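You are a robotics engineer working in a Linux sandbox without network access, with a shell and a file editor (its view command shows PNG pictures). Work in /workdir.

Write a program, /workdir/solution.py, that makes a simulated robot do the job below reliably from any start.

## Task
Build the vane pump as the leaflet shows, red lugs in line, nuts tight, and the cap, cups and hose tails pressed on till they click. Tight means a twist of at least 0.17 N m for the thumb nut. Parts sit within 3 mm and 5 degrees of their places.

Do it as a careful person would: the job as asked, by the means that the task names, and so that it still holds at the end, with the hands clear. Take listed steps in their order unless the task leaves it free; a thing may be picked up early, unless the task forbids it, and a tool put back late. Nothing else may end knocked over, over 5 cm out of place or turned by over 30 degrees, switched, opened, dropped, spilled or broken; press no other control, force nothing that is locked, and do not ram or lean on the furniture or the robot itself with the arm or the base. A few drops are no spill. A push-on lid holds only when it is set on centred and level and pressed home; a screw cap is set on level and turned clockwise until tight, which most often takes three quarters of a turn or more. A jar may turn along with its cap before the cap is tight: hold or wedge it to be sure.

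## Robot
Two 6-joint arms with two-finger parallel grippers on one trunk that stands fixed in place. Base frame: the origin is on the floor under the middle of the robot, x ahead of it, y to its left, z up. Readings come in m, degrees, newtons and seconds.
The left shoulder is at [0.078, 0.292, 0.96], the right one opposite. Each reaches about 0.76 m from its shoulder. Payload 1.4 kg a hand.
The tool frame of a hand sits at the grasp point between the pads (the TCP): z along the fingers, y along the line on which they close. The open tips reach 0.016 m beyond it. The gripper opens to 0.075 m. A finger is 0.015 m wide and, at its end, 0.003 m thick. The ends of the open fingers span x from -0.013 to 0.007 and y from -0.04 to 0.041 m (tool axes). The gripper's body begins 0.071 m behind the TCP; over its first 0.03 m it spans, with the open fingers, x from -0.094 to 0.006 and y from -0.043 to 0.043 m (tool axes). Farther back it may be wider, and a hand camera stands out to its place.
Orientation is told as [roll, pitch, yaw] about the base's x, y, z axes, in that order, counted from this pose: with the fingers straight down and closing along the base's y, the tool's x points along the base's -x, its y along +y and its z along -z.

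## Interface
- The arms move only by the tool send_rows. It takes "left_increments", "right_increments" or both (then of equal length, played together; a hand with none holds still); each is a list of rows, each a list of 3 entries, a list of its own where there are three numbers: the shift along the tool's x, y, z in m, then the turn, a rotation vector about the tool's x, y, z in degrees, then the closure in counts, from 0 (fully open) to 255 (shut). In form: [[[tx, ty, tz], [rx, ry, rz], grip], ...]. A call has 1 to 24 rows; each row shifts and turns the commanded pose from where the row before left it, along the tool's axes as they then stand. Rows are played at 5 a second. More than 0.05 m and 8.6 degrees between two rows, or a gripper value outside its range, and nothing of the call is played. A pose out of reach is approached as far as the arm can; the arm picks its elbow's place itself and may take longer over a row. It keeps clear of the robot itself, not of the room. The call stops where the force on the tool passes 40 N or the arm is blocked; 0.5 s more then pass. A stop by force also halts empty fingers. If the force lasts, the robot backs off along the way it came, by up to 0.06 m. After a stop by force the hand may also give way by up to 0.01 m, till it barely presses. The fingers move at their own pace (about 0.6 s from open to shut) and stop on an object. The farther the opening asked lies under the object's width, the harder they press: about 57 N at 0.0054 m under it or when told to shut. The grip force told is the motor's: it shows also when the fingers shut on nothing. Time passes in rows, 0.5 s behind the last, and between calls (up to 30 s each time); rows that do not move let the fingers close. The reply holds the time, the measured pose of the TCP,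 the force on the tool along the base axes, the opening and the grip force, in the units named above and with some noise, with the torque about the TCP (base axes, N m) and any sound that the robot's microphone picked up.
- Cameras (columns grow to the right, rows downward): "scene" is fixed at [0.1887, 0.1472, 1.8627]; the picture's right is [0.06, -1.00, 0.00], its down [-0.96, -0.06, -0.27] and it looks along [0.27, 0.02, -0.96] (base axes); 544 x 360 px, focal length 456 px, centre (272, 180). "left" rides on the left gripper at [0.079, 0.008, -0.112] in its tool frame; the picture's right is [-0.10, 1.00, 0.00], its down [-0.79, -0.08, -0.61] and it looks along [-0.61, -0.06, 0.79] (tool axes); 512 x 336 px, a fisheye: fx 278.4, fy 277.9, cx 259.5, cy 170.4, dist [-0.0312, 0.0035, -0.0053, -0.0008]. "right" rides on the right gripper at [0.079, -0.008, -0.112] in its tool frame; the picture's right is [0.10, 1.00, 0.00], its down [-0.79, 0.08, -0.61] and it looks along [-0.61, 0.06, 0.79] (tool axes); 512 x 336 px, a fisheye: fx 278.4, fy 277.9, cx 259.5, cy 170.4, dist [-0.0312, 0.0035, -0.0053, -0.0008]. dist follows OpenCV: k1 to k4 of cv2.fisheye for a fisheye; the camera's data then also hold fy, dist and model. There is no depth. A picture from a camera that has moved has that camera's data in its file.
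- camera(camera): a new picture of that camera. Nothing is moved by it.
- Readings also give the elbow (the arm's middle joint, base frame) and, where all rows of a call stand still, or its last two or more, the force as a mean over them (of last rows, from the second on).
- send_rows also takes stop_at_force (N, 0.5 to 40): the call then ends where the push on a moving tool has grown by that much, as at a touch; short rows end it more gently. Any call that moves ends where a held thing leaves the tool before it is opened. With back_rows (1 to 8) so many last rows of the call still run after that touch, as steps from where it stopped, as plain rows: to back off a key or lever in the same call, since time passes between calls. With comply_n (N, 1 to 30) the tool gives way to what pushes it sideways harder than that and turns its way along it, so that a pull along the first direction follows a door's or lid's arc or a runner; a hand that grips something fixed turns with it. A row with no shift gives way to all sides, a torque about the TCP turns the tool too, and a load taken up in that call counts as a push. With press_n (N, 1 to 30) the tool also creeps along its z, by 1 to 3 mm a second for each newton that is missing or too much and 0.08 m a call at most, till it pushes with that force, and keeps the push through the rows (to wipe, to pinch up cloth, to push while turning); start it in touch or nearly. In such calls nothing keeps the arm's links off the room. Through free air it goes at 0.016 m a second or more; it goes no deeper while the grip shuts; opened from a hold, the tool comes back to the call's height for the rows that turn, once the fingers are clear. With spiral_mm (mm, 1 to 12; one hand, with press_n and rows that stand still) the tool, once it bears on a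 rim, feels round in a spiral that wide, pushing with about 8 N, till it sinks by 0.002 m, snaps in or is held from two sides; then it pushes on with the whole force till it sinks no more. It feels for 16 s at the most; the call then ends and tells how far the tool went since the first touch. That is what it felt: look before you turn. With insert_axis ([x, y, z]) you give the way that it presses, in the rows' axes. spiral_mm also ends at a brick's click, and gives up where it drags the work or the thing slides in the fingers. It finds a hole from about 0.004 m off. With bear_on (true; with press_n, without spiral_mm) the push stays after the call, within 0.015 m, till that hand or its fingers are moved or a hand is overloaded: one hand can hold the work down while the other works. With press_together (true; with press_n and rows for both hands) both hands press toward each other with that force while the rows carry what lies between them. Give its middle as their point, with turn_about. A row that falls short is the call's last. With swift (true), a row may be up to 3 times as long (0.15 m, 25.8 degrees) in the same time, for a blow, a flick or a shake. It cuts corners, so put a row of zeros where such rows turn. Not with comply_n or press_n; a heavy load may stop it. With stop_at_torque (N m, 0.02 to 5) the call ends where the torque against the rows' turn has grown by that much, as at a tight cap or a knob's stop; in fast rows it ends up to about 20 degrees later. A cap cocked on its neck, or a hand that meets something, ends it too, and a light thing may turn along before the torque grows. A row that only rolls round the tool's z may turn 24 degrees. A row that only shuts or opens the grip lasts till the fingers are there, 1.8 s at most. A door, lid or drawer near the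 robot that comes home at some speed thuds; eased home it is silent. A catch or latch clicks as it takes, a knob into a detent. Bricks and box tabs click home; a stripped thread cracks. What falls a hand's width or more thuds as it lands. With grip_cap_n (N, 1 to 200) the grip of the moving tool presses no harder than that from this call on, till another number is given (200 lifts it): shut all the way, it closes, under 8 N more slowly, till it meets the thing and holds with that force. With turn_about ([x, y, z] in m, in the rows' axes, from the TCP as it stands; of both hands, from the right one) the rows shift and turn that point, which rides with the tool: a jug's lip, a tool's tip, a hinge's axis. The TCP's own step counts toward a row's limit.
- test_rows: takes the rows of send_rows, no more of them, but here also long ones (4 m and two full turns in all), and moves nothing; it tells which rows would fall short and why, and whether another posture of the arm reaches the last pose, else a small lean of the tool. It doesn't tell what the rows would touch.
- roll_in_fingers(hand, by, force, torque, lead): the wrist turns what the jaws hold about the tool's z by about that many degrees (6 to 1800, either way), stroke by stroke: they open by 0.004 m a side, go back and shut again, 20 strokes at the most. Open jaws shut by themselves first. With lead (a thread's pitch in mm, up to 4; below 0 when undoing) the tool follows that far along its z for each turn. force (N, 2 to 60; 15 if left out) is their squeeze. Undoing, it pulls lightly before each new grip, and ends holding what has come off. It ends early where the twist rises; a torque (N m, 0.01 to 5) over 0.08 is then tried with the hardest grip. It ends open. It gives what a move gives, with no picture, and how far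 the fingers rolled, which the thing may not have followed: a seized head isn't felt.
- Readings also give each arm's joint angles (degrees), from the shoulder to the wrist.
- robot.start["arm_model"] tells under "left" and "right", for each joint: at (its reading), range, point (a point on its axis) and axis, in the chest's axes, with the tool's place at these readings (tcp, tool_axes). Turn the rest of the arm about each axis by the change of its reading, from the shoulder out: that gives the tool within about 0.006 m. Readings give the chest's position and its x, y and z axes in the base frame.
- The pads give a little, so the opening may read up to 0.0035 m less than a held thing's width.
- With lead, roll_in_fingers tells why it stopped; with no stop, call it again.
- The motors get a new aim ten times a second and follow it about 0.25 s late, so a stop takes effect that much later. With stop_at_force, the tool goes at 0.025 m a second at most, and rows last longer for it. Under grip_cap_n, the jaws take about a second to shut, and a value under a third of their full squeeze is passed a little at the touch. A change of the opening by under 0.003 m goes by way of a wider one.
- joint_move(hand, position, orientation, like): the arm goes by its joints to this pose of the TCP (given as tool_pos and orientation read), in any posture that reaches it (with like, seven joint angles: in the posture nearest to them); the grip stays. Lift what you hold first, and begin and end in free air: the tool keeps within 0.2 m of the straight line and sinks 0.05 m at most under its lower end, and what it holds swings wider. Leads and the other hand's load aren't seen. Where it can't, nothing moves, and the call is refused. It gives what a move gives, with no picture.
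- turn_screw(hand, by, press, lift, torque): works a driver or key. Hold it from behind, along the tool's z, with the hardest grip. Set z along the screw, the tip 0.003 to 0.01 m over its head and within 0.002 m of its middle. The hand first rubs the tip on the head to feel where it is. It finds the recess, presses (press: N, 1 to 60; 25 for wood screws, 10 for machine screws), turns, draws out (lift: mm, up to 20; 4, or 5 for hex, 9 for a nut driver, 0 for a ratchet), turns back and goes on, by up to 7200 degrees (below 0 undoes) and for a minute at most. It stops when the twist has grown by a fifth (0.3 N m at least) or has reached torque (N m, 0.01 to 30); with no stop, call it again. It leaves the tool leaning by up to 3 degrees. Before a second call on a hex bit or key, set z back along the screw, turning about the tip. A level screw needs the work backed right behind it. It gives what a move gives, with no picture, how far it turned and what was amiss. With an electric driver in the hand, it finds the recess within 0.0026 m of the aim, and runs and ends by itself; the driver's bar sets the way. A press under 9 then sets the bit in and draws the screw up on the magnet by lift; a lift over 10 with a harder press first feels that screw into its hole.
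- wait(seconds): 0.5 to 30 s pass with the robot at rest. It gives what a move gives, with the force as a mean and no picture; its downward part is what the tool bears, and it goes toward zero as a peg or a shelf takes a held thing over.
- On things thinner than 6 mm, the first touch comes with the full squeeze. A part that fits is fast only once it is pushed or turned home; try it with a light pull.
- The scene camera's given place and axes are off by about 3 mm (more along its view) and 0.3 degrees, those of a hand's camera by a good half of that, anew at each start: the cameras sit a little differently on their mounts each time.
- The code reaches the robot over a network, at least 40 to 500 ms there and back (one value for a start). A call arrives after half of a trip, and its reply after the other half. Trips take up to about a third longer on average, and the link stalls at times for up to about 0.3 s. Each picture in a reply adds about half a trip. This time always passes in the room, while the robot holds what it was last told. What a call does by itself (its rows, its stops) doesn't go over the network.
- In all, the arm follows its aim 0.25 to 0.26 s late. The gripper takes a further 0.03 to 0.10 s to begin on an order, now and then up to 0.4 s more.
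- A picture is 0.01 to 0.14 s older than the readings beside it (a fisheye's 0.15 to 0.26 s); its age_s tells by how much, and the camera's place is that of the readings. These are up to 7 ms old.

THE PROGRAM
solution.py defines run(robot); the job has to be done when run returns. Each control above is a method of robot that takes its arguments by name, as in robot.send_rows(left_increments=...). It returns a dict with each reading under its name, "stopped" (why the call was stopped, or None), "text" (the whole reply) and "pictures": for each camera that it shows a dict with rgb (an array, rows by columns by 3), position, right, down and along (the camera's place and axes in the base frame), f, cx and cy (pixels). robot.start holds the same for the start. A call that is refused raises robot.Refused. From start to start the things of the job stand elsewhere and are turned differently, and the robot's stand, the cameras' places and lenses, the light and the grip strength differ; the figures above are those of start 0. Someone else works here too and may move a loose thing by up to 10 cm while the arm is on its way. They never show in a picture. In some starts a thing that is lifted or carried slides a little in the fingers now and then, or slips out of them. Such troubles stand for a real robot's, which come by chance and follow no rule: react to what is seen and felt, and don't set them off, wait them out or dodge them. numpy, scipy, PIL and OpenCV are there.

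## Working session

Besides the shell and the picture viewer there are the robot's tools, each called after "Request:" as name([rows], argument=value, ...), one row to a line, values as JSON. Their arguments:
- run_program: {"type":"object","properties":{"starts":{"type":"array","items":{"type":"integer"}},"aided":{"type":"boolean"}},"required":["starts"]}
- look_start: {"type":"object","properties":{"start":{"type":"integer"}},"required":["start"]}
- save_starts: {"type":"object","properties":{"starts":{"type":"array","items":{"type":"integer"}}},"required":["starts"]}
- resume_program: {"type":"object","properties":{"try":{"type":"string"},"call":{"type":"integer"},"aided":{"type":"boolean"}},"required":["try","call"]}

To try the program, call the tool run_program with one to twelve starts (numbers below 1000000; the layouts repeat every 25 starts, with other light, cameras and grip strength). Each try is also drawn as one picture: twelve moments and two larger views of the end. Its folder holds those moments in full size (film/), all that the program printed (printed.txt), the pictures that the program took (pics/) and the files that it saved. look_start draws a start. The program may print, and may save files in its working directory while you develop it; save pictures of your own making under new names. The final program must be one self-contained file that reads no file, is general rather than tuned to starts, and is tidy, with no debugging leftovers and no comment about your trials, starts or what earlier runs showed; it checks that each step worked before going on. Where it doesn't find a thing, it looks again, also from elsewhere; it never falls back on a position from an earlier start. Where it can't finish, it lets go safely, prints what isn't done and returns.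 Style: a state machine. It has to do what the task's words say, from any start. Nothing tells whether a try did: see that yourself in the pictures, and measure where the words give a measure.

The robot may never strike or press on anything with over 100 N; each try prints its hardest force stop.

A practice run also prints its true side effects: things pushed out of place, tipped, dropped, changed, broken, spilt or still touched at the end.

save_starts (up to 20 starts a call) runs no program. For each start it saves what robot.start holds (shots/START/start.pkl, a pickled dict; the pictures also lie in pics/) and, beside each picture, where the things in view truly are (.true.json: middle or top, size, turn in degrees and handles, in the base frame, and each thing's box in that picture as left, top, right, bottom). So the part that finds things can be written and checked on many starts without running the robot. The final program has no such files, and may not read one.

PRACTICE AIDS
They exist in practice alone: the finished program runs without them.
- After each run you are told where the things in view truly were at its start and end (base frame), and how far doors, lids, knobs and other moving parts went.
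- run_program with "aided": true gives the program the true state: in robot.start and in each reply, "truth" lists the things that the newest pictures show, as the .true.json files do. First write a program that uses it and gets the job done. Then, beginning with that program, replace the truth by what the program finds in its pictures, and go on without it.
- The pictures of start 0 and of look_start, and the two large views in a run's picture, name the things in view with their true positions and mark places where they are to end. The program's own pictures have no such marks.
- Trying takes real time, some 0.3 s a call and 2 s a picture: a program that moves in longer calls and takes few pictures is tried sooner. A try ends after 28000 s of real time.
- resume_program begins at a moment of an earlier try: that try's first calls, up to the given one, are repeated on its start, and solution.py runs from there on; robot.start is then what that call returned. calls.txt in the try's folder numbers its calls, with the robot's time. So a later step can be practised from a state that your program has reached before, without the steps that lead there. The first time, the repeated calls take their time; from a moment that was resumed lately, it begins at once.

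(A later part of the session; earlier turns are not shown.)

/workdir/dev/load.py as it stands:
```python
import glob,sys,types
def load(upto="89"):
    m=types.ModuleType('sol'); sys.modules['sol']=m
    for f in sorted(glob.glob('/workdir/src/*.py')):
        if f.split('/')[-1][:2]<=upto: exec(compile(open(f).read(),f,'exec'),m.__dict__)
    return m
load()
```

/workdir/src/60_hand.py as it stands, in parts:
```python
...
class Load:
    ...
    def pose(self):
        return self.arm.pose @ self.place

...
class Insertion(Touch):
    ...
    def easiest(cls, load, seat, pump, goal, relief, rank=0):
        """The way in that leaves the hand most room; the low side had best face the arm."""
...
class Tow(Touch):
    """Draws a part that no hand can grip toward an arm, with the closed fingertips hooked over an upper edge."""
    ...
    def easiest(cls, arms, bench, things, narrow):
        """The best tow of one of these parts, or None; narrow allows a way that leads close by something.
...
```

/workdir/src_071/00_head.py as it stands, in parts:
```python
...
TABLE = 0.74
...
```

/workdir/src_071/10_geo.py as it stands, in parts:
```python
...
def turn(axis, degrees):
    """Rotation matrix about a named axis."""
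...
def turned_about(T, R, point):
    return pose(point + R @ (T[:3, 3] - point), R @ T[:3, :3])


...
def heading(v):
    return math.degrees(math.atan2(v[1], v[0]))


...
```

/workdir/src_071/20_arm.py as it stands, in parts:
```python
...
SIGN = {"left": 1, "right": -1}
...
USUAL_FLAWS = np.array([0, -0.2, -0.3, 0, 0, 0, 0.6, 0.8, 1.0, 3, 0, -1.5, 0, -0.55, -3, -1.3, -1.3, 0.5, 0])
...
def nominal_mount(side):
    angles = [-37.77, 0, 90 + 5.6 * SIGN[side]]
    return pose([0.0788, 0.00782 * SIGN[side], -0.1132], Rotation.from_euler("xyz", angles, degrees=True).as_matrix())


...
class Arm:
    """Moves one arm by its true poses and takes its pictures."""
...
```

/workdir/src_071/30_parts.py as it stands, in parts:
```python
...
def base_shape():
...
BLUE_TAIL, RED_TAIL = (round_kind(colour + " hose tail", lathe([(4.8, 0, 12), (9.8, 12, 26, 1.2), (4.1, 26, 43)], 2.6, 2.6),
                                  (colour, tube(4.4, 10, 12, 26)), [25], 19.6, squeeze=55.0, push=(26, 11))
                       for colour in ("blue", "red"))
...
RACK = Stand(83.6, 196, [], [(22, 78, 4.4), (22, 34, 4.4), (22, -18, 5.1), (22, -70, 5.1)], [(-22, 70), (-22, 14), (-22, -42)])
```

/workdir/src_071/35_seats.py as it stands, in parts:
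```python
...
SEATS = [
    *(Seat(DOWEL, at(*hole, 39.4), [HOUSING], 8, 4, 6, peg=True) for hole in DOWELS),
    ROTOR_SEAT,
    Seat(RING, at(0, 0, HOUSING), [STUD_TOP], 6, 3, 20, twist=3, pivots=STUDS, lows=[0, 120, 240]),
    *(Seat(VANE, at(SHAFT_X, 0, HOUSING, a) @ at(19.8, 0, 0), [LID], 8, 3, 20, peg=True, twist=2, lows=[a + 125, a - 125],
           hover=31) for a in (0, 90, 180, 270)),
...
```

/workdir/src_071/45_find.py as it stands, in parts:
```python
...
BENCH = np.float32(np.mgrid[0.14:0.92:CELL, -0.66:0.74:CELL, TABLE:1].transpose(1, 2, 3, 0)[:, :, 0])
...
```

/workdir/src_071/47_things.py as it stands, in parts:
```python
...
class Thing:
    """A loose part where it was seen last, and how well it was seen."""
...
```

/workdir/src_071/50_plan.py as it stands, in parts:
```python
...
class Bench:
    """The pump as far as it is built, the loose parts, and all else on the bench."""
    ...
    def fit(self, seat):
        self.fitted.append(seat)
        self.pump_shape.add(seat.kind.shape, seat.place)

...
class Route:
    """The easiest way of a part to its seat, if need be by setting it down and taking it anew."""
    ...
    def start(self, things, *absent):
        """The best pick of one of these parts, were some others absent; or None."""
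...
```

View /workdir/v/b.png

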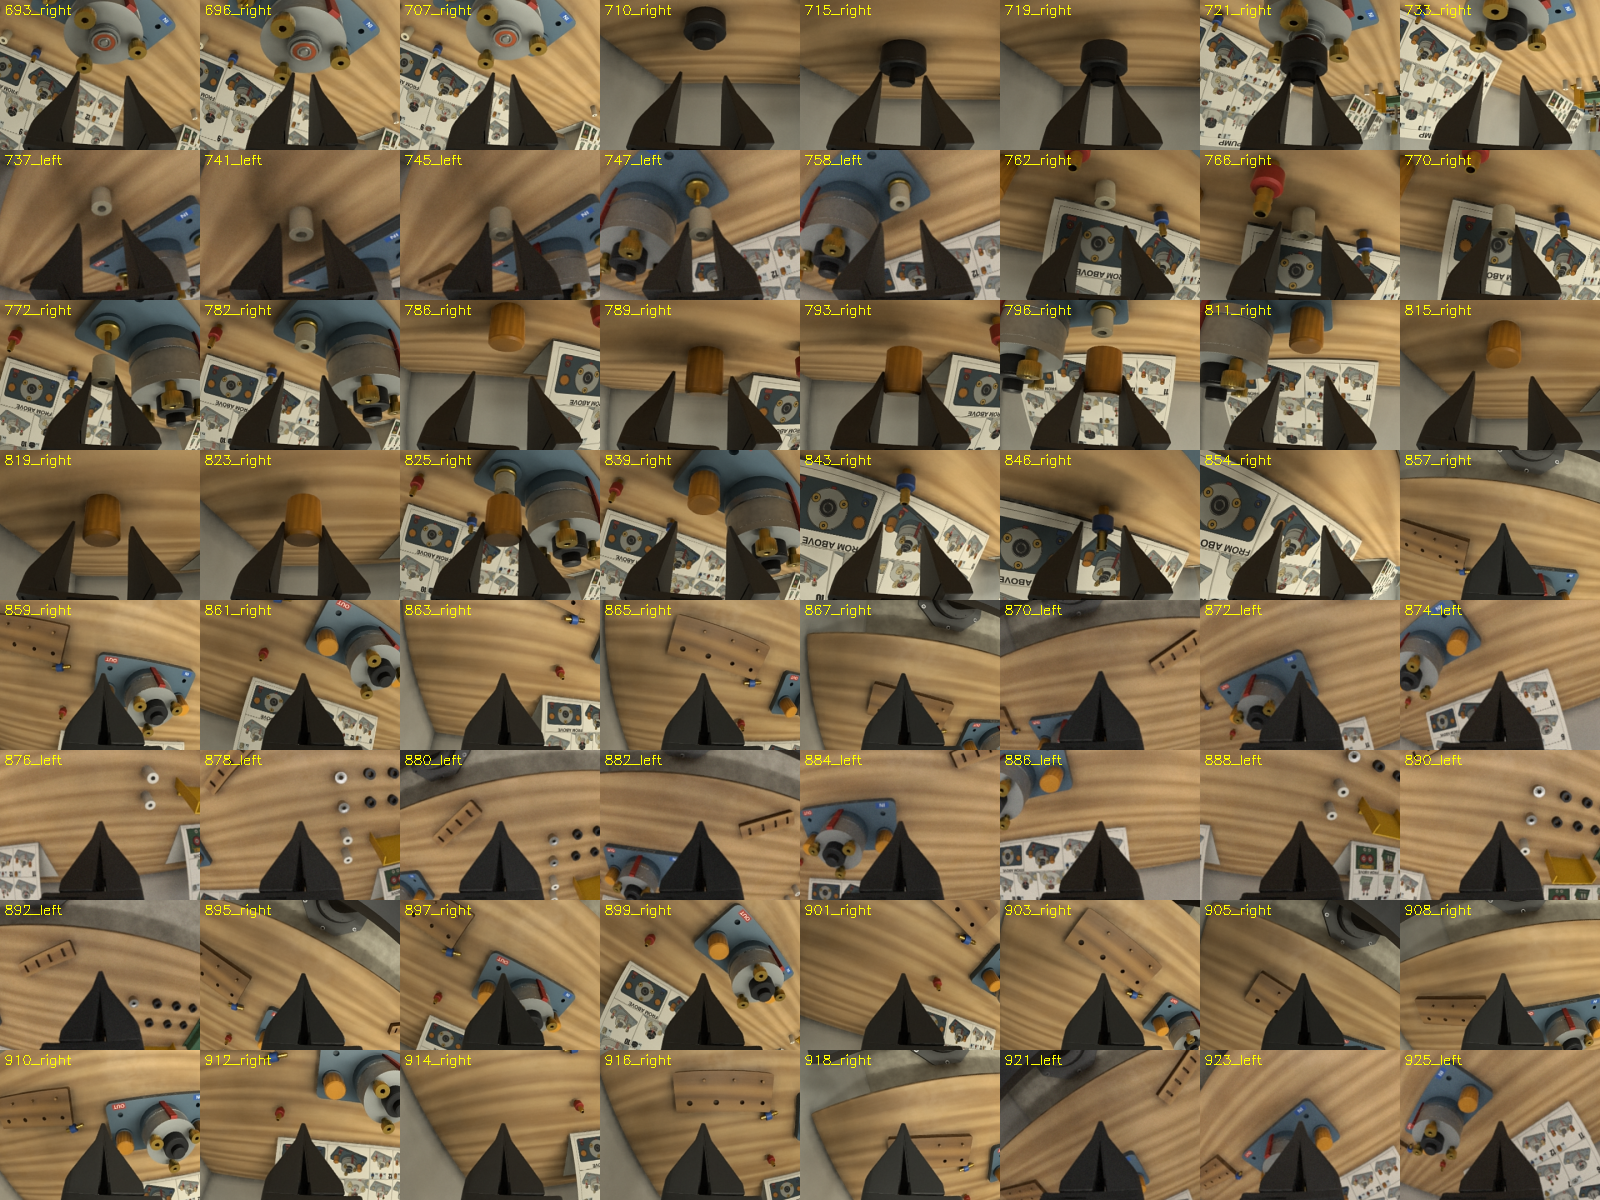

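View /workdir/runs/071_start345/film.png

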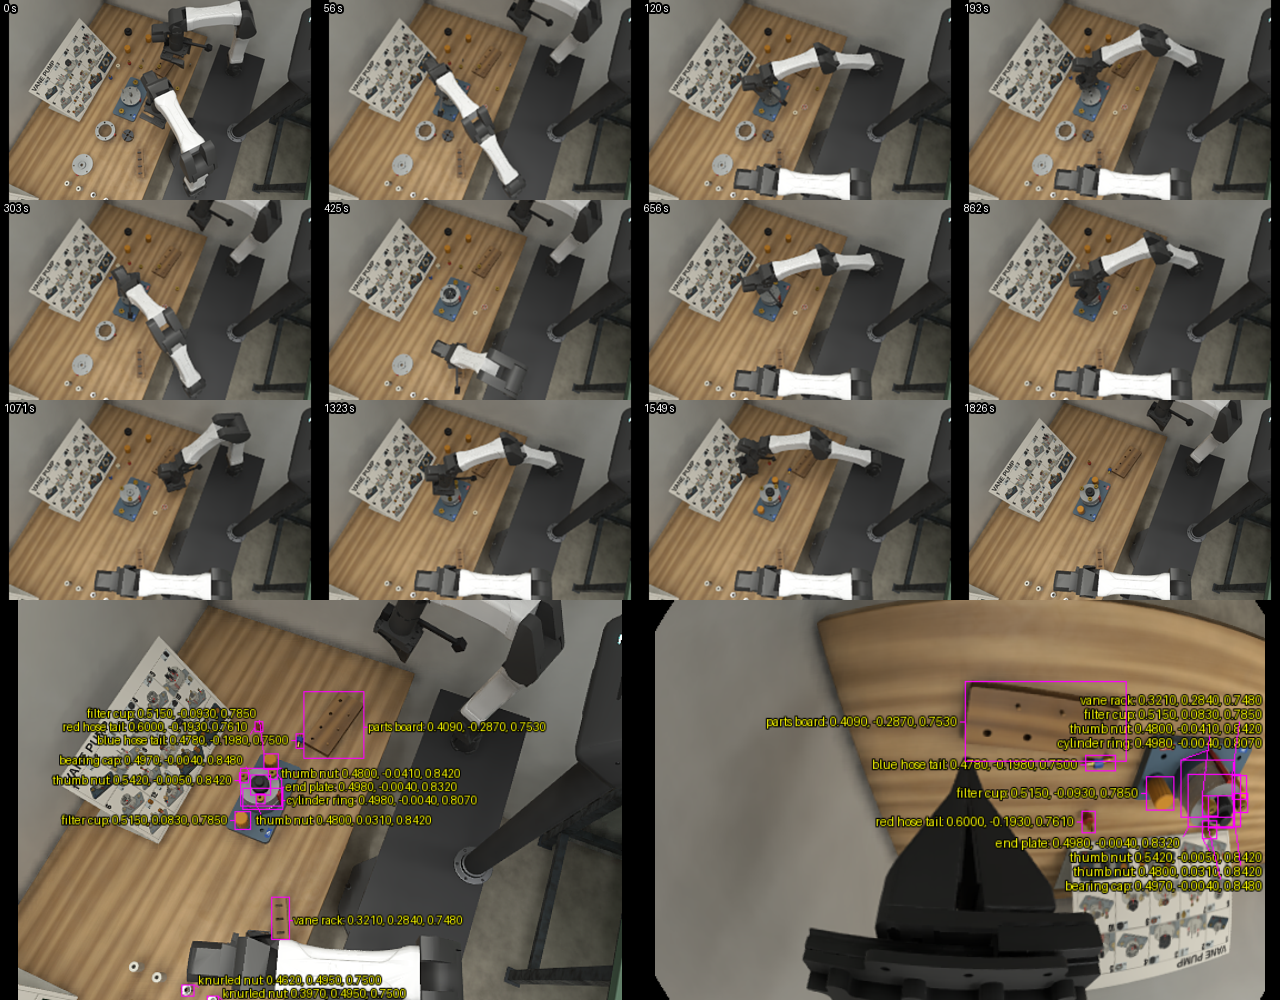

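```bash
cd /workdir && cat src/50_plan.py | sed -n 1,299p; grep -n "class Bench" -A95 src/47_things.py; grep -n "TAIL" src/30_parts.py; grep -n "def tail_kind\|def hose" -A14 src/30_parts.py
```

```text
# ---------------------------------------------------------------- room for the hand

class Relief:
    """Heights over the bench on a millimetre grid, widened sideways by each of four margins."""

    MARGINS, CORNER, SIZE = (1, 3, 7, 14), np.array([0.0, -0.8, TABLE]), (1050, 1700)

    def __init__(self, solids, clutter):
        self.layers = np.zeros((len(self.MARGINS), *self.SIZE), np.uint8)
        pieces = [(piece - self.CORNER) / MM for piece in pieces_of(solids)]
        for piece in sorted(pieces, key=lambda piece: piece[:, 2].max()):
            hull = cv2.convexHull(np.round(piece[:, [1, 0]] * 8).astype(np.int32))
            top = int(np.clip(round(piece[:, 2].max()), 0, 255))
            for layer, margin in zip(self.layers, self.MARGINS):
                cv2.fillConvexPoly(layer, hull, top, shift=3)
                cv2.polylines(layer, [hull], True, top, 2 * margin, shift=3)
        onto = np.c_[np.eye(2) * CELL, (BENCH[0, 0] - self.CORNER)[1::-1]] / MM
        for layer, margin in zip(self.layers, self.MARGINS):
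            wide = cv2.dilate(clutter, np.ones((2 * round(margin * MM / CELL) + 1,) * 2))
            np.maximum(layer, cv2.warpAffine(wide, onto, self.SIZE[::-1], borderMode=cv2.BORDER_REPLICATE), out=layer)

    def depths(self, poses, points):
        """For each margin and pose, how many mm the deepest of these points lies under the relief."""
        R, offset = np.float32(poses[:, :3, :3]), np.float32((poses[:, :3, 3:] - self.CORNER[:, None]) / MM)
        x, y, z = np.moveaxis(R @ np.float32(points.T / MM) + offset, 1, 0)
        cells = (np.clip(x + 0.5, 0, self.SIZE[0] - 1).astype(np.int32) * self.SIZE[1]
                 + np.clip(y + 0.5, 0, self.SIZE[1] - 1).astype(np.int32))
        return np.array([(layer.ravel()[cells] - z).max(1) for layer in self.layers])


def box_points(xs, ys, zs, spacing):
    axes = [np.linspace(a, b, math.ceil((b - a) / spacing) + 1) for a, b in (xs, ys, zs)]
    grid = np.stack(np.meshgrid(*axes), -1).reshape(-1, 3)
    return grid[((grid == grid.min(0)) | (grid == grid.max(0))).any(1)]


@functools.lru_cache(maxsize=None)
def hand_points(side, opening):
    """Points on the outside of the hand, in the tool's frame."""
    finger = [(x, y, PAD_END - 0.8) for x in np.linspace(-PAD_SIDE, PAD_SIDE, 4) for y in (0, 3)]
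    for z in (*range(10, -30, -5), *range(-32, -70, -8)):
        back, thickness = -6.4 + 0.675 * (z - 16.4), np.interp(z, [-62, -50, -12, 12], [26, 23.5, 7.7, 3])
        finger += list(box_points((back, 8), (0, thickness), (z, z), 6 if z > -30 else 9))
    parts = [finger_points(finger, sign, opening) for sign in (1, -1)]
    parts += [box_points((-94, 8), (-46, 46), (-112, -68), 13), box_points((-86, 0), (-42, 42), (-205, -125), 21),
              carry(nominal_mount(side), box_points((-17, 17), (-12, 12), (-25, 1), 9) * MM) / MM,
              box_points((16, 56), (-15, 15), (-130, -112), 15)]
    return np.concatenate(parts) * MM


WRIST_MOTOR = box_points((45, 100), (-31, 31), (-31, 31), 21) * MM


def tool_costs(arm, relief, tools, openings, most_lift=0.0, lift_cost=0.0, rise=40, roll=12):
    """How awkward each of these tool poses is, and by how many mm it must be raised to be clear.

    The line on which the fingers close may slope by roll degrees."""
    costs, lifts = np.full(len(tools), np.inf), np.zeros(len(tools))
    level = np.flatnonzero((np.abs(tools[:, 2, 1]) < math.sin(math.radians(roll))) & (tools[:, 2, 2] < -0.2))
    q, high = arm.rough_joints(tools[level]), arm.rough_joints(shifted(tools[level], UP * rise * MM))
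    room, bend = np.minimum(joint_room(q), joint_room(high)), np.minimum(q, high)[:, 2] - LOWEST[2]
    lean = np.degrees(np.arctan2(-tools[level, 2, 0], -tools[level, 2, 2]))
    across = np.maximum(-SIGN[arm.side] * tools[level, 1, 3] - 0.05, 0) / 0.1
    strain = (((lean - 15) / 30) ** 2 + ((q[:, 4] - 90) / 45) ** 2 + (q[:, 5] / 110) ** 2 + across ** 2
              + sum(np.maximum(1 - left / ample, 0) ** 2 * cost for left, ample, cost in ((room, 15, 2), (bend, 35, 2), (bend, 23, 12))))
    if len(level):
        room[relief.depths(wrist_poses(arm.side, tools[level], q), WRIST_MOTOR)[-1] > -3] = 0
    openings = np.broadcast_to(openings, len(tools))[level]
    for opening in np.unique(openings):
        chosen = (openings == opening) & (room > 0)
        needs = np.maximum(relief.depths(tools[level[chosen]], hand_points(arm.side, opening)) + 1, 0)
        options = np.where(needs <= most_lift, needs * lift_cost + [[5], [2], [0.6], [0]], np.inf)
        costs[level[chosen]] = strain[chosen] + options.min(0)
        lifts[level[chosen]] = np.take_along_axis(needs, options.argmin(0)[None], 0)[0]
    return costs, lifts


# ---------------------------------------------------------------- what is where

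PLATFORM = Shape().prism(rectangle(0, 178, -800, 800), 0, 140), pose(UP * TABLE)


class Bench:
    """The pump as far as it is built, the loose parts, and all else on the bench."""

    def __init__(self, calibration, pictures):
        self.calibration, self.pump, self.fitted, self.things, self.stands = calibration, calibration.pump, [], [], []
        self.pump_shape, overview = base_shape(), Overview(pictures, self.pump_solids())
        self.find_stands(overview)
        self.bare = overview.bare | covered(self.solids(), 10)
        self.top = ~widened(~widened(self.bare, 60), 57)
        self.find_things(overview, self.top)
        self.bare = (self.bare | covered(self.solids(), 25)) & self.top
        self.clutter = self.clutter_heights()
        self.foreign = widened(~self.bare, 15) & (len(self.things) == len(SEATS))

    def clutter_heights(self):
        """Whatever hides the wood may rise as a leaflet leans, or as a wall where no wood lies before it."""
        hidden = cv2.morphologyEx(np.uint8(~self.bare), cv2.MORPH_OPEN, np.ones((5, 5))) > 0
        rows = np.arange(len(hidden))[:, None]
        last_wood = np.maximum.accumulate(np.where(hidden, -1, rows))
        heights = np.where(hidden & (last_wood >= 0), 20 + 1.43 * (rows - last_wood) * CELL / MM, 0)
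        return np.uint8(np.minimum(np.where(hidden.mean(0) > 0.95, 255, heights), 255))

    def sight_pump(self, pictures, blockers=()):
        """The pump's pose as these pictures show it, or None; if it has been moved, its new place is noted."""
        def fit_at(T, picture):
            return locate(picture, self.pump_shape, T, self.calibration.doubt(picture) * 4, blockers)

        fit = fit_at(self.pump, max(pictures, key=lambda picture: share_shown(picture, BASE, self.pump)
                                    / math.dist(picture.eye[:3, 3], self.pump[:3, 3])))
        dbg("   pump %.2f/%d" % (fit.support, fit.seen), twist_between(self.pump, fit.pose, pictures[0].tool[:3, 3]))
        if fit.support < 0.6:
            guesses = [self.pump @ at(0, 0, 0, yaw) for yaw in (0, -12, 12)] + pump_guesses(pictures)
            rough, picture = best_fit(pictures, self.pump_shape, guesses, blockers)
            other = fit_at(on_table(rough.pose), picture)
            dbg("   pump anew %.2f %.2f/%d" % (rough.support, other.support, other.seen), twist_between(self.pump, other.pose, self.pump[:3, 3]))
            if other.support > max(fit.support + 0.1, 0.55) and other.seen > 80:
                fit = other
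        if fit.support < 0.42 or fit.seen < 40:
            return None
        moved = twist_between(self.pump, fit.pose, self.pump[:3, 3])
        if fit.support > 0.55 and math.hypot(*moved[3:5]) + 2 * abs(moved[2]) > 6:
            dbg("   PUMP MOVED", moved)
            self.pump = on_table(fit.pose)
        return fit.pose

    def pump_solids(self):
        return [(BASE, self.pump)] + [(seat.kind.shape, self.pump @ seat.place) for seat in self.fitted]

    def solids(self, *but):
        return (self.pump_solids() + [(stand.shape, T) for stand, T in self.stands]
                + [thing.solid for thing in self.things if thing not in but])

    def relief(self, *but):
        return Relief(self.solids(*but) + [PLATFORM], self.clutter)

    def things_of(self, kind):
        return [thing for thing in self.things if thing.kind is kind]

    def fit(self, seat):
        self.fitted.append(seat)
        self.pump_shape.add(seat.kind.shape, seat.place)

    def find_stands(self, overview):
        before, self.stands = dict(self.stands), []
        for stand in (RACK, HOLDER):
            free = ~covered([(other.shape, T) for other, T in self.stands], 12)
            if (T := overview.stand(stand, free, before.get(stand))) is not None:
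                self.stands.append((stand, T))

    def find_things(self, overview, where):
        kinds, self.things = [seat.kind for seat in SEATS[len(self.fitted):]], []
        nearness = np.clip(1 - (np.linalg.norm(BENCH - self.pump[:3, 3], axis=-1) - 0.38) / 0.3, 0.3, 1)
        self.things = overview.things(kinds, self.stands, self.solids(), where * nearness * ~covered([(BASE, self.pump)], 2))

    def renew(self, pictures):
        """Finds all loose things anew, away from what else has lain on the bench from the start."""
        self.sight_pump(pictures)
        overview = Overview(pictures, self.pump_solids())
        self.find_stands(overview)
        self.find_things(overview, (self.top & (self.clutter == 0)) * np.where(self.foreign, 0.4, 1))

    def find_fallen(self, pictures, seat):
        """A part for this seat that lies on one of the pump's level faces, or None."""
        solids, views = self.pump_solids(), []
        for picture in map(copy.copy, pictures):
            if (seen := self.sight_pump([picture])) is not None:
                picture.eye = self.pump @ inverse(seen) @ picture.eye
                views.append(picture.without_edges(self.pump_shape, self.pump))
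        places = np.concatenate([BENCH[covered(solids, 0, level - 2) & ~covered(solids, 1, level + 2)] + UP * level * MM
                                 for level in (DECK, HOUSING, LID, LID + 8)])
        for thing in find_by_edges(views, seat.kind, places, solids) if views else ():
            in_seat = abs(thing.pose[2, 2]) > 0.5 and math.dist(thing.middle[:2], (self.pump @ seat.place)[:2, 3]) < 5 * MM
            if thing.score > 0.35 and not in_seat:
                return thing
        return None

    def spots(self, kind):
        """Free places at which a part can be set down."""
        free = self.bare & ~covered(self.solids(), 0)
        room = cv2.distanceTransform(np.pad(np.uint8(free), 1), cv2.DIST_L2, 3)[1:-1, 1:-1] * CELL - kind.radius
        score = np.minimum(room, 0.06) - 0.05 * np.linalg.norm(BENCH[..., :2] - [0.38, 0], axis=-1)
        spots = []
        while len(spots) < 8 and (score := np.where(room > 0.03, score, -1)).max() > -1:
            spots.append(np.float64(BENCH[np.unravel_index(score.argmax(), score.shape)]))
            room[np.linalg.norm(BENCH - spots[-1], axis=-1) < 0.08] = 0
        return spots


# ---------------------------------------------------------------- choosing grasps

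def opening_for(width, gap):
    return np.minimum(np.round(width + 2 * gap), 75)


class Holds:
    """For each grasp of a part at pose T, the cost of the best of its like poses, that pose and the hand's lift.

    Tool poses near the shunned ones cost more; a turning part needs room for a sixth of a turn."""

    def __init__(self, arm, relief, kind, T, grasps, openings, *limits, turning=False, shunned=()):
        like = T @ kind.symmetries
        tools = like[:, None] @ grasps
        found = tool_costs(arm, relief, tools.reshape(-1, 4, 4), np.tile(openings, len(like)), *limits)
        costs, lifts = (values.reshape(len(like), -1) for values in found)
        for tool in shunned:
            costs = costs + 1.5 * np.exp(4 * ((tools[..., :3, :3] * tool[:3, :3]).sum((-1, -2)) - 3))
        if turning:
            costs = np.max([np.roll(costs, steps, 0) for steps in range(5)], 0)
        best, each = costs.argmin(0), np.arange(len(grasps))
        self.costs, self.poses, self.lifts = costs[best, each], like[best], lifts[best, each]


class Pick:
    """How to take a part: the arm, the tool's pose, the width gripped and the opening before.

    A makeshift grip only serves to set the part down elsewhere."""

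    def __init__(self, thing, arm, tool, width, opening):
        self.thing, self.arm, self.tool, self.width, self.opening = thing, arm, tool, width, opening
        self.makeshift = False

    def follow(self, T):
        """The part has been seen at this pose."""
        self.tool, self.thing.pose = T @ inverse(self.thing.pose) @ self.tool, T


Goal = collections.namedtuple("Goal", "pose lift is_seat")


class Route:
    """The easiest way of a part to its seat, if need be by setting it down and taking it anew."""

    EASY, REGRASP = 8.0, 4.0

    def __init__(self, arms, bench, seat, failed=(), missed=()):
        """failed and missed list the tool's poses in which the part would not go in, or could not be gripped."""
        self.arms, self.bench, self.seat, self.kind, self.relief = arms, bench, seat, seat.kind, bench.relief()
        self.failed, self.missed = failed, missed
        self.direct = np.array([self.at_seat(arm, self.kind.grasps, self.kind.widths).costs for arm in arms])

    def at_seat(self, arm, grasps, widths):
        return Holds(arm, self.relief, self.kind, self.bench.pump @ self.seat.place, grasps, opening_for(widths, 2.5),
                     self.seat.drop, 0.1, self.seat.hover, turning=self.seat.hold == "thread", shunned=self.failed)

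    def at_rest(self, arm, relief, T, gap):
        most_lift = 4.0 if T[2, 2] ** 2 > 0.5 else 10.0
        shunned = [tool for tool in self.missed if math.dist(tool[:2, 3], T[:2, 3]) < self.kind.radius + 0.04]
        holds = Holds(arm, relief, self.kind, T, self.kind.grasps, opening_for(self.kind.widths, gap), most_lift, 0.5, 30,
                      shunned=shunned)
        holds.costs += self.kind.poor
        return holds

    def stops(self):
        """Poses in which the part can be set down, the costs from there on, and with them those of each grasp."""
        poses = [pose(spot, turn("z", yaw)) @ rest for spot in self.bench.spots(self.kind) for rest in self.kind.rests
                 for yaw in self.kind.yaws(rest, 45)]
        costs = np.array([[self.at_rest(arm, self.relief, T, 9).costs for arm in self.arms] for T in poses])
        costs, onward = costs.reshape(-1, *self.direct.shape), self.direct
        for _ in range(3):
            values = (costs + onward).min((1, 2)) + self.REGRASP
            onward = np.minimum(self.direct, (costs + values[:, None, None]).min(0, initial=np.inf))
        return poses, values, onward

    def start(self, things, *absent):
        """The best pick of one of these parts, were some others absent; or None."""
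        picks = []
        for thing in things:
            relief = self.bench.relief(thing, *absent)
            picks += [(thing, k, gap, self.at_rest(arm, relief, thing.pose, gap), extra)
                      for k, arm in enumerate(self.arms) for gap, extra in ((9, 0), (4, 1.5))]
        if not picks:
            return None
        totals = np.array([holds.costs + extra + self.direct[k] for _, k, _, holds, extra in picks])
        if totals.min() > self.EASY:
            totals = np.array([holds.costs + extra + self.stops[2][k] for _, k, _, holds, extra in picks])
        best, g = np.unravel_index(totals.argmin(), totals.shape)
        thing, k, gap, holds, _ = picks[best]
        self.note = (totals.min(), holds.costs[g], self.direct[k][g], holds.lifts[g])  # dbg
        if np.isinf(totals.min()):
            return None
        tool, width = shifted(holds.poses[g] @ self.kind.grasps[g], UP * holds.lifts[g] * MM), self.kind.widths[g]
        return Pick(thing, self.arms[k], tool, width, opening_for(width, gap))

    def destination(self, load, reluctance):
        """The goal for a held part, or None; reluctance is a cost for going straight to the seat."""
        arm, grasps, widths = load.arm, inverse(load.place)[None], np.array([load.width])
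        seat = self.at_seat(arm, grasps, widths)
        options = [(seat.costs[0] + reluctance, seat)]
        for T, value in zip(*self.stops[:2]) if options[0][0] > self.EASY else ():
            holds = Holds(arm, self.relief, self.kind, T, grasps, opening_for(widths, 4), 2.5 if T[2, 2] ** 2 > 0.5 else 4.0, 0.5)
            options.append((holds.costs[0] + min(value, 80), holds))
        cost, holds = min(options, key=lambda option: option[0])
        self.note = cost, seat.costs[0]  # dbg
        return None if np.isinf(cost) else Goal(holds.poses[0], holds.lifts[0], holds is seat)
154:BLUE_TAIL, RED_TAIL = (round_kind(colour + " hose tail", lathe([(4.8, 0, 12), (9.8, 12, 26, 1.2), (4.1, 26, 43)], 2.6, 2.6),
182:            self.sockets += [(kind, at(x, y, 4.5)) for kind in (DOWEL, BLUE_TAIL, RED_TAIL)]
```

```bash
cd /workdir/dev && sed -n 60,190p ../src/30_parts.py; grep -n "class Thing" -A30 ../src/47_things.py; cat > tl.py <<'E'
import load; from sol import *
import sol, types, json
sol.dbg=lambda *a,**k: print(*a) if a and 'tow' in str(a[0]) else None
np.set_printoptions(linewidth=200,suppress=True,precision=1)
def arm(side):
    a=Arm.__new__(Arm); a.side=side; a.errors=USUAL_FLAWS; a.mount=nominal_mount(side); a.sag=a.strain=Arm.USUAL_SAG; a.weight=0; a.load_point=np.zeros(3); return a
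arms=[arm(s) for s in SIGN]
b=Bench.__new__(Bench); b.pump=pose([.5,-.005,TABLE]); b.fitted=[]; b.pump_shape=base_shape(); b.clutter=np.zeros(BENCH.shape[:2],np.uint8)
for s in SEATS[:18]: b.fit(s)
b.bare=(BENCH[...,0]>.22)&(BENCH[...,0]<.68)&(abs(BENCH[...,1])<.45)
b.stands=[(RACK,pose([.409,-.287,TABLE],turn('z',-10)))]
def scene(dx,flip):
    R=BLUE_TAIL.rests[-1]; T=pose([.478+dx,-.198,TABLE])@pose(R=turn('z',0))@R
    T=turned_about(T,turn('z',-10+90+180*flip-heading(T[:3,2])),np.array([.478+dx,-.198,TABLE]))
    t=Thing(BLUE_TAIL,T); b.things=[t,Thing(RED_TAIL,pose([.6,-.193,TABLE]))]; return t
if __name__=='__main__':
  for dx in (-.004,-.002,0,.002,.004):
    for flip in (0,1):
        t=scene(dx,flip); r=Route(arms,b,SEATS[18]); p=r.start([t]); print(dx,flip,t.middle*1e3,np.array(r.note),p and p.arm.side, Tow.easiest(arms,b,[t],True) is not None)
E
timeout 100 python tl.py
```

```text
def ring_shape():
    shape = Shape(2.5).cylinder(0, 0, 50, 0, 30, bore=(0, 0, 33)).circle(0, 0, 33, 30).circle(0, 0, 33, 0, 0.5)
    for holes, r in ((STUDS, 3.4), (DOWELS, 4.4)):
        for hole in holes:
            shape.circle(*hole, r, 30, dark=1)
    return shape.prism(LUG, 0, 29.3)


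def plate_shape():
    shape = Shape(2.5).cylinder(0, 0, 50, 0, 8).cylinder(SHAFT_X, 0, 18.6, 8, 19.7).circle(SHAFT_X, 0, 15.7, 19.7)
    for hole in STUDS:
        shape.circle(*hole, 3.2, 8, dark=1)
    return shape.prism(LUG, 0, 7.3)


BASE = base_shape()


# Each paint spans two hues (bluer, greener and brighter than the wood), give or take some blueness.
PAINTS = {"wood": ((0.03, 0.0, 0.35), (-0.12, 0.01, -0.7), 0.12), "steel": ((0.48, -0.04, 0.7), (0.36, -0.03, -0.1), 0.11),
          "iron": ((0.53, -0.04, -0.4), (0.25, -0.02, -1.2), 0.12), "black": ((0.46, -0.04, -0.5), (0.2, -0.02, -1.7), 0.14),
          "felt": ((0.28, 0.0, 0.55), (0.26, 0.0, 0.2), 0.055), "brass": ((-0.3, 0.2, 0.5), (-0.9, 0.3, -0.7), 0.18),
          "orange": ((-0.75, 0.2, 0.25), (-1.1, 0.3, -0.5), 0.12), "blue": ((0.9, -0.14, -0.4), (1.3, -0.17, -0.8), 0.2),
          "red": ((-0.4, -0.33, -0.45), (-0.75, -0.38, -1.1), 0.2), "seal": ((-0.1, -0.13, -0.1), (-0.4, -0.2, -0.5), 0.12)}


def paint_share(hues, paint):
    """For each of these hues, how likely it is to be this paint rather than wood or something else."""
    def likelihood(lit, shaded, leeway):
        scale = np.float32([1 / leeway, 16, 4])
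        span, away = (np.float32(shaded) - np.float32(lit)) * scale, (hues - np.float32(lit)) * scale
        away -= np.clip(away @ span / (span @ span), 0, 1)[..., None] * span
        return np.exp(-0.5 * np.einsum("...i,...i", away, away))

    own = likelihood(*PAINTS[paint])
    return own / (own + 0.1 + (0 if paint == "wood" else likelihood(*PAINTS["wood"])))


# The middle of the pads, where a part is gripped.
PAD = np.array([-1.0, 0.0, 7.0]) * MM


class Kind:
    """A sort of part.

    A grip is a point between the pads, the fingers' heading, the width there and a cost for a poor hold.
    marks pairs paints with the shapes that bear them; the first is the one to look for.
    push gives the height at which the fingertips can bear on it, if that is not its top, and their opening."""

    def __init__(self, name, shape, marks, grips, period=0, flips=False, tumbles=True, weight=0.3, squeeze=35.0,
                 push=(None, 0)):
        self.name, self.shape, self.period, self.weight, self.squeeze = name, shape, period, weight, squeeze
        self.flips, self.tumbles = flips, tumbles
        marks = [(paint, region or shape) for paint, region in marks]
        self.paint, self.painted = marks[0]
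        self.points = np.concatenate(list(shape.pieces()))
        self.height, self.radius = self.points[:, 2].max(), np.hypot(*self.points[:, :2].T).max()
        self.middle, self.shoulder, self.spread_to_push = UP * self.height / 2, push[0] or self.height / MM, push[1]
        over = pose(UP * self.height, turn("y", 180))
        turns = [pose(R=turn("z", a)) for a in range(0, 360, period or 15)]
        self.symmetries = np.array(turns + [over @ T for T in turns if flips])
        self.rests = [np.eye(4)] + [over] * (tumbles and not flips)
        if tumbles:
            centre = next(marks[0][1].pieces())[:, 2].mean()
            self.rests.append(pose([0, centre, self.points[:, 1].max()], turn("x", 90)))
            self.rests += [pose([-centre, 0, self.points[:, 0].max()], turn("y", 90))] * bool(period)
        self.skins = [[(paint, region.upper_side(rest)) for paint, region in marks] for rest in self.rests]
        slants = [(0, lean) for lean in (range(-170, 181, 10) if tumbles else range(-30, 41, 10))]
        slants += itertools.product((-5, 0, 5) if grips[0][2] > 2 * self.radius / MM / 3 else (0,), np.arange(45, 58, 2.5))
        self.grasps = np.array([pose(np.array(point) * MM, hand_axes(yaw + aside, lean)) @ pose(-PAD)
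                                for point, yaw, _, _ in grips for aside, lean in slants])
        self.widths, self.poor = np.repeat([grip[2:] for grip in grips], len(slants), 0).T

    def yaws(self, rest, step):
        """The headings in which it looks different as it rests in this way."""
        return range(0, self.period or (1 if rest[2, 2] ** 2 > 0.5 else 180 if self.flips else 360), step)

    def like_rest(self, T):
        """Of the poses in which the part looks as at T, the one that is nearest to one of its rests."""
        return max(T @ self.symmetries, key=lambda like: max(rest[2, :3] @ like[2, :3] for rest in self.rests))


def round_kind(name, shape, mark, heights, width, **options):
    return Kind(name, shape, [mark], [((0, 0, height), 0, width, 2 * k) for k, height in enumerate(heights)], **options)


DOWEL = round_kind("dowel pin", lathe([(3.9, 0, 28)]), ("steel", None), [23], 7.8, flips=True, squeeze=55.0)
NUT = round_kind("thumb nut", lathe([(5.9, 0, 12.2), (10.8, 12.2, 23.6)], 3.1, 3.1), ("brass", tube(3, 11, 12.2, 24)),
                 [19, 14], 22)
FILTER = round_kind("felt filter", lathe([(10.9, 0, 25.5)], 4.4, 4.4), ("felt", tube(4.4, 11, 0, 26)), [20], 22,
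                    flips=True, push=(None, 10))
CAP = round_kind("bearing cap", lathe([(22.4, 0, 22, 1.4), (11, 22, 35, 1.4)], 0, 19), ("black", None), [32], 22)
CUP = round_kind("filter cup", lathe([(17.4, 0, 41, 2.5)], 0, 14), ("orange", None), [30], 35, push=(None, 6))
BLUE_TAIL, RED_TAIL = (round_kind(colour + " hose tail", lathe([(4.8, 0, 12), (9.8, 12, 26, 1.2), (4.1, 26, 43)], 2.6, 2.6),
                                  (colour, tube(4.4, 10, 12, 26)), [25], 19.6, squeeze=55.0, push=(26, 11))
                       for colour in ("blue", "red"))
BEARING = round_kind("ball bearing", lathe([(15, 0, 8.3)], 5.1).circle(0, 0, 12.3, 8.3).circle(0, 0, 7.75, 8.3),
                     ("seal", tube(7.4, 12.6, 0, 8.6)), [12], 30, tumbles=False, push=(None, 16))
VANE = Kind("carbon vane", Shape(1.5).prism(rectangle(-8.4, 8.4, -2.4, 2.4), 0, 29), [("black", None)],
            [((x, 0, 26), 0, 4.8, 0) for x in (0, -4, 4)] + [((0, 0, 25), 90, 16.8, 0)], 180, flips=True)
ROTOR = Kind("slotted rotor", rotor_shape(), [("iron", tube(8, 28.5, 0, 30))],
             [((0, 0, 23), yaw, 57, 0) for yaw in range(0, 90, 15)], 90, tumbles=False, weight=4.7, squeeze=55.0,
             push=(None, 30))
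RING = Kind("cylinder ring", ring_shape(), [("steel", tube(33, 50, 0, 30)), ("red", Shape().prism(LUG, 20, 29.3))],
            [((*flat(a)[:2] * BOLT_CIRCLE, 22), a + side, 17, 0) for a in range(0, 360, 15) if abs(a - 180) > 15
             for side in (90, -90)], 360, tumbles=False, weight=3.5, squeeze=55.0, push=(None, 73))
PLATE = Kind("end plate", plate_shape(), [("steel", tube(8, 50, 0, 8)), ("red", Shape().prism(LUG, 0, 7.3))],
             [((SHAFT_X, 0, 18.5), yaw, 37.2, 0) for yaw in range(0, 360, 15)], 360, tumbles=False, weight=1.8,
             squeeze=55.0, push=(None, 31))


class Stand:
    """A wooden block that holds parts ready in its sockets."""

    TOP = 17

    def __init__(self, width, length, sockets, holes=(), pegs=()):
        self.shape = Shape(2.5).prism(rectangle(-width / 2, width / 2, -length / 2, length / 2), 0, self.TOP)
        self.half, self.sockets = np.array([width, length]) / 2 * MM, sockets
        for x, y, r in holes:
            self.shape.circle(x, y, r, self.TOP, 2.0, dark=1)
            self.sockets += [(kind, at(x, y, 4.5)) for kind in (DOWEL, BLUE_TAIL, RED_TAIL)]
        for peg in pegs:
            self.shape.cylinder(*peg, 2.4, self.TOP, 27, 0, 0, 0)


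HOLDER = Stand(36, 135.4, [(VANE, at(0, y, 8)) for y in (-48, -16, 16, 48)])
RACK = Stand(83.6, 196, [], [(22, 78, 4.4), (22, 34, 4.4), (22, -18, 5.1), (22, -70, 5.1)], [(-22, 70), (-22, 14), (-22, -42)])
5:class Thing:
6-    """A loose part where it was seen last, and how well it was seen."""
7-
8-    def __init__(self, kind, T, score=0.0):
9-        self.kind, self.pose, self.score = kind, T, score
10-
11-    @property
12-    def middle(self):
13-        return carry(self.pose, self.kind.middle)
14-
15-    @property
16-    def rest(self):
17-        """Which of its kind's ways to rest it is nearest to."""
18-        return int(np.argmax([rest[2, :3] @ self.pose[2, :3] for rest in self.kind.rests]))
19-
20-    @property
21-    def solid(self):
22-        return self.kind.shape, self.pose
23-
24-    def overlaps(self, other):
25-        return math.dist(self.middle[:2], other.middle[:2]) < 0.8 * (self.kind.radius + other.kind.radius) + 3 * MM
26-
27-    def spread(self, slide, yaw):
28-        """Covariance of its pose as it rests, about its middle."""
29-        turns = self.kind.period or abs(self.pose[2, 2]) < 0.5
30-        return spread([0.3, 0.3, yaw if turns else 0.01], [slide, slide, min(slide, 1.5)])
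31-
32-    def settled(self, T):
33-        """The same part, level, where this pose puts it."""
34-        yaw = math.degrees(to_rotvec(T[:3, :3] @ self.pose[:3, :3].T)[2])
35-        turned = turned_about(self.pose, turn("z", yaw), self.middle)
   tows
-0.004 0 [ 474.4 -195.5  749.8] [inf inf inf  0.] None False
   tows
-0.004 1 [ 473.6 -200.5  749.8] [inf inf inf  0.] None False
   tows
-0.002 0 [ 476.4 -195.5  749.8] [inf inf inf  0.] None False
   tows
-0.002 1 [ 475.6 -200.5  749.8] [inf inf inf  0.] None False
   tows
0 0 [ 478.4 -195.5  749.8] [inf inf inf  0.] None False
   tows
0 1 [ 477.6 -200.5  749.8] [inf inf inf  0.] None False
   tows
0.002 0 [ 480.4 -195.5  749.8] [inf inf inf  0.] None False
   tows
0.002 1 [ 479.6 -200.5  749.8] [inf inf inf  0.] None False
   tows
0.004 0 [ 482.4 -195.5  749.8] [inf inf inf  0.] None False
   tows
0.004 1 [ 481.6 -200.5  749.8] [inf inf inf  0.] None False
```

View /workdir/runs/071_start345/pics/865_right.png

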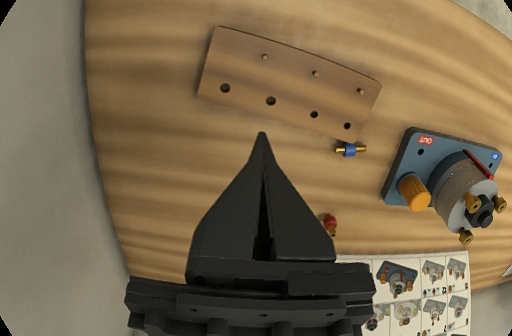

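```bash
cd /workdir && while pgrep -f fv.py >/dev/null; do sleep 3; done; cat /tmp/fv.log; ls -la v/a.png; cat dev/fr.py
```

```text
-rw-r--r-- 1 agent agent 2087727 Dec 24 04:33 v/a.png
"""rectified top views of the rotor"""
import load; from sol import *
import glob, json, sys, re
def shape_at(k):
    s=base_shape()
    for seat in SEATS[:k]: s.add(seat.kind.shape,seat.place)
    return s
S=shape_at(4)
def pic(f):
    j=json.load(open(f+'.json')); j['rgb']=cv2.imread(f+'.png')[...,::-1]; return Picture(j)
def top(p,T,tag,sc=5):
    g=np.mgrid[-38:38:1/sc,-38:38:1/sc]; pts=np.stack([-g[0]+SHAFT_X,-g[1],0*g[0]+LID-0.5],-1)*MM
    im=read(p.rgb,p.project(carry(T,pts))); im=np.uint8(255*(im/255.)**.6)
    for r in (11.1,14.4):
        for a in range(0,360,90):
            for s in (-1,1):
                q=turn('z',a)@[r,4.5*s,0]; cv2.circle(im,(int((38-q[1])*sc),int((38-q[0])*sc)),2,(0,255,0) if r<12 else (255,0,0),-1)
    cv2.putText(im,tag,(4,16),0,.5,(255,255,0),1); return im
if __name__=='__main__':
    ims=[]
    for n in ('211_right','226_left','243_left','266_left','303_right','316_right'):
        p=pic('/workdir/runs/055_start204/pics/'+n); fit=locate(p,S,pose([.55,-.055,TABLE]),spread([3]*3,[8]*3)); ims.append(top(p,fit.pose,n+' %.2f'%fit.support))
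    cv2.imwrite('/workdir/v/a.png',np.vstack([np.hstack(ims[:3]),np.hstack(ims[3:])])[...,::-1])
```

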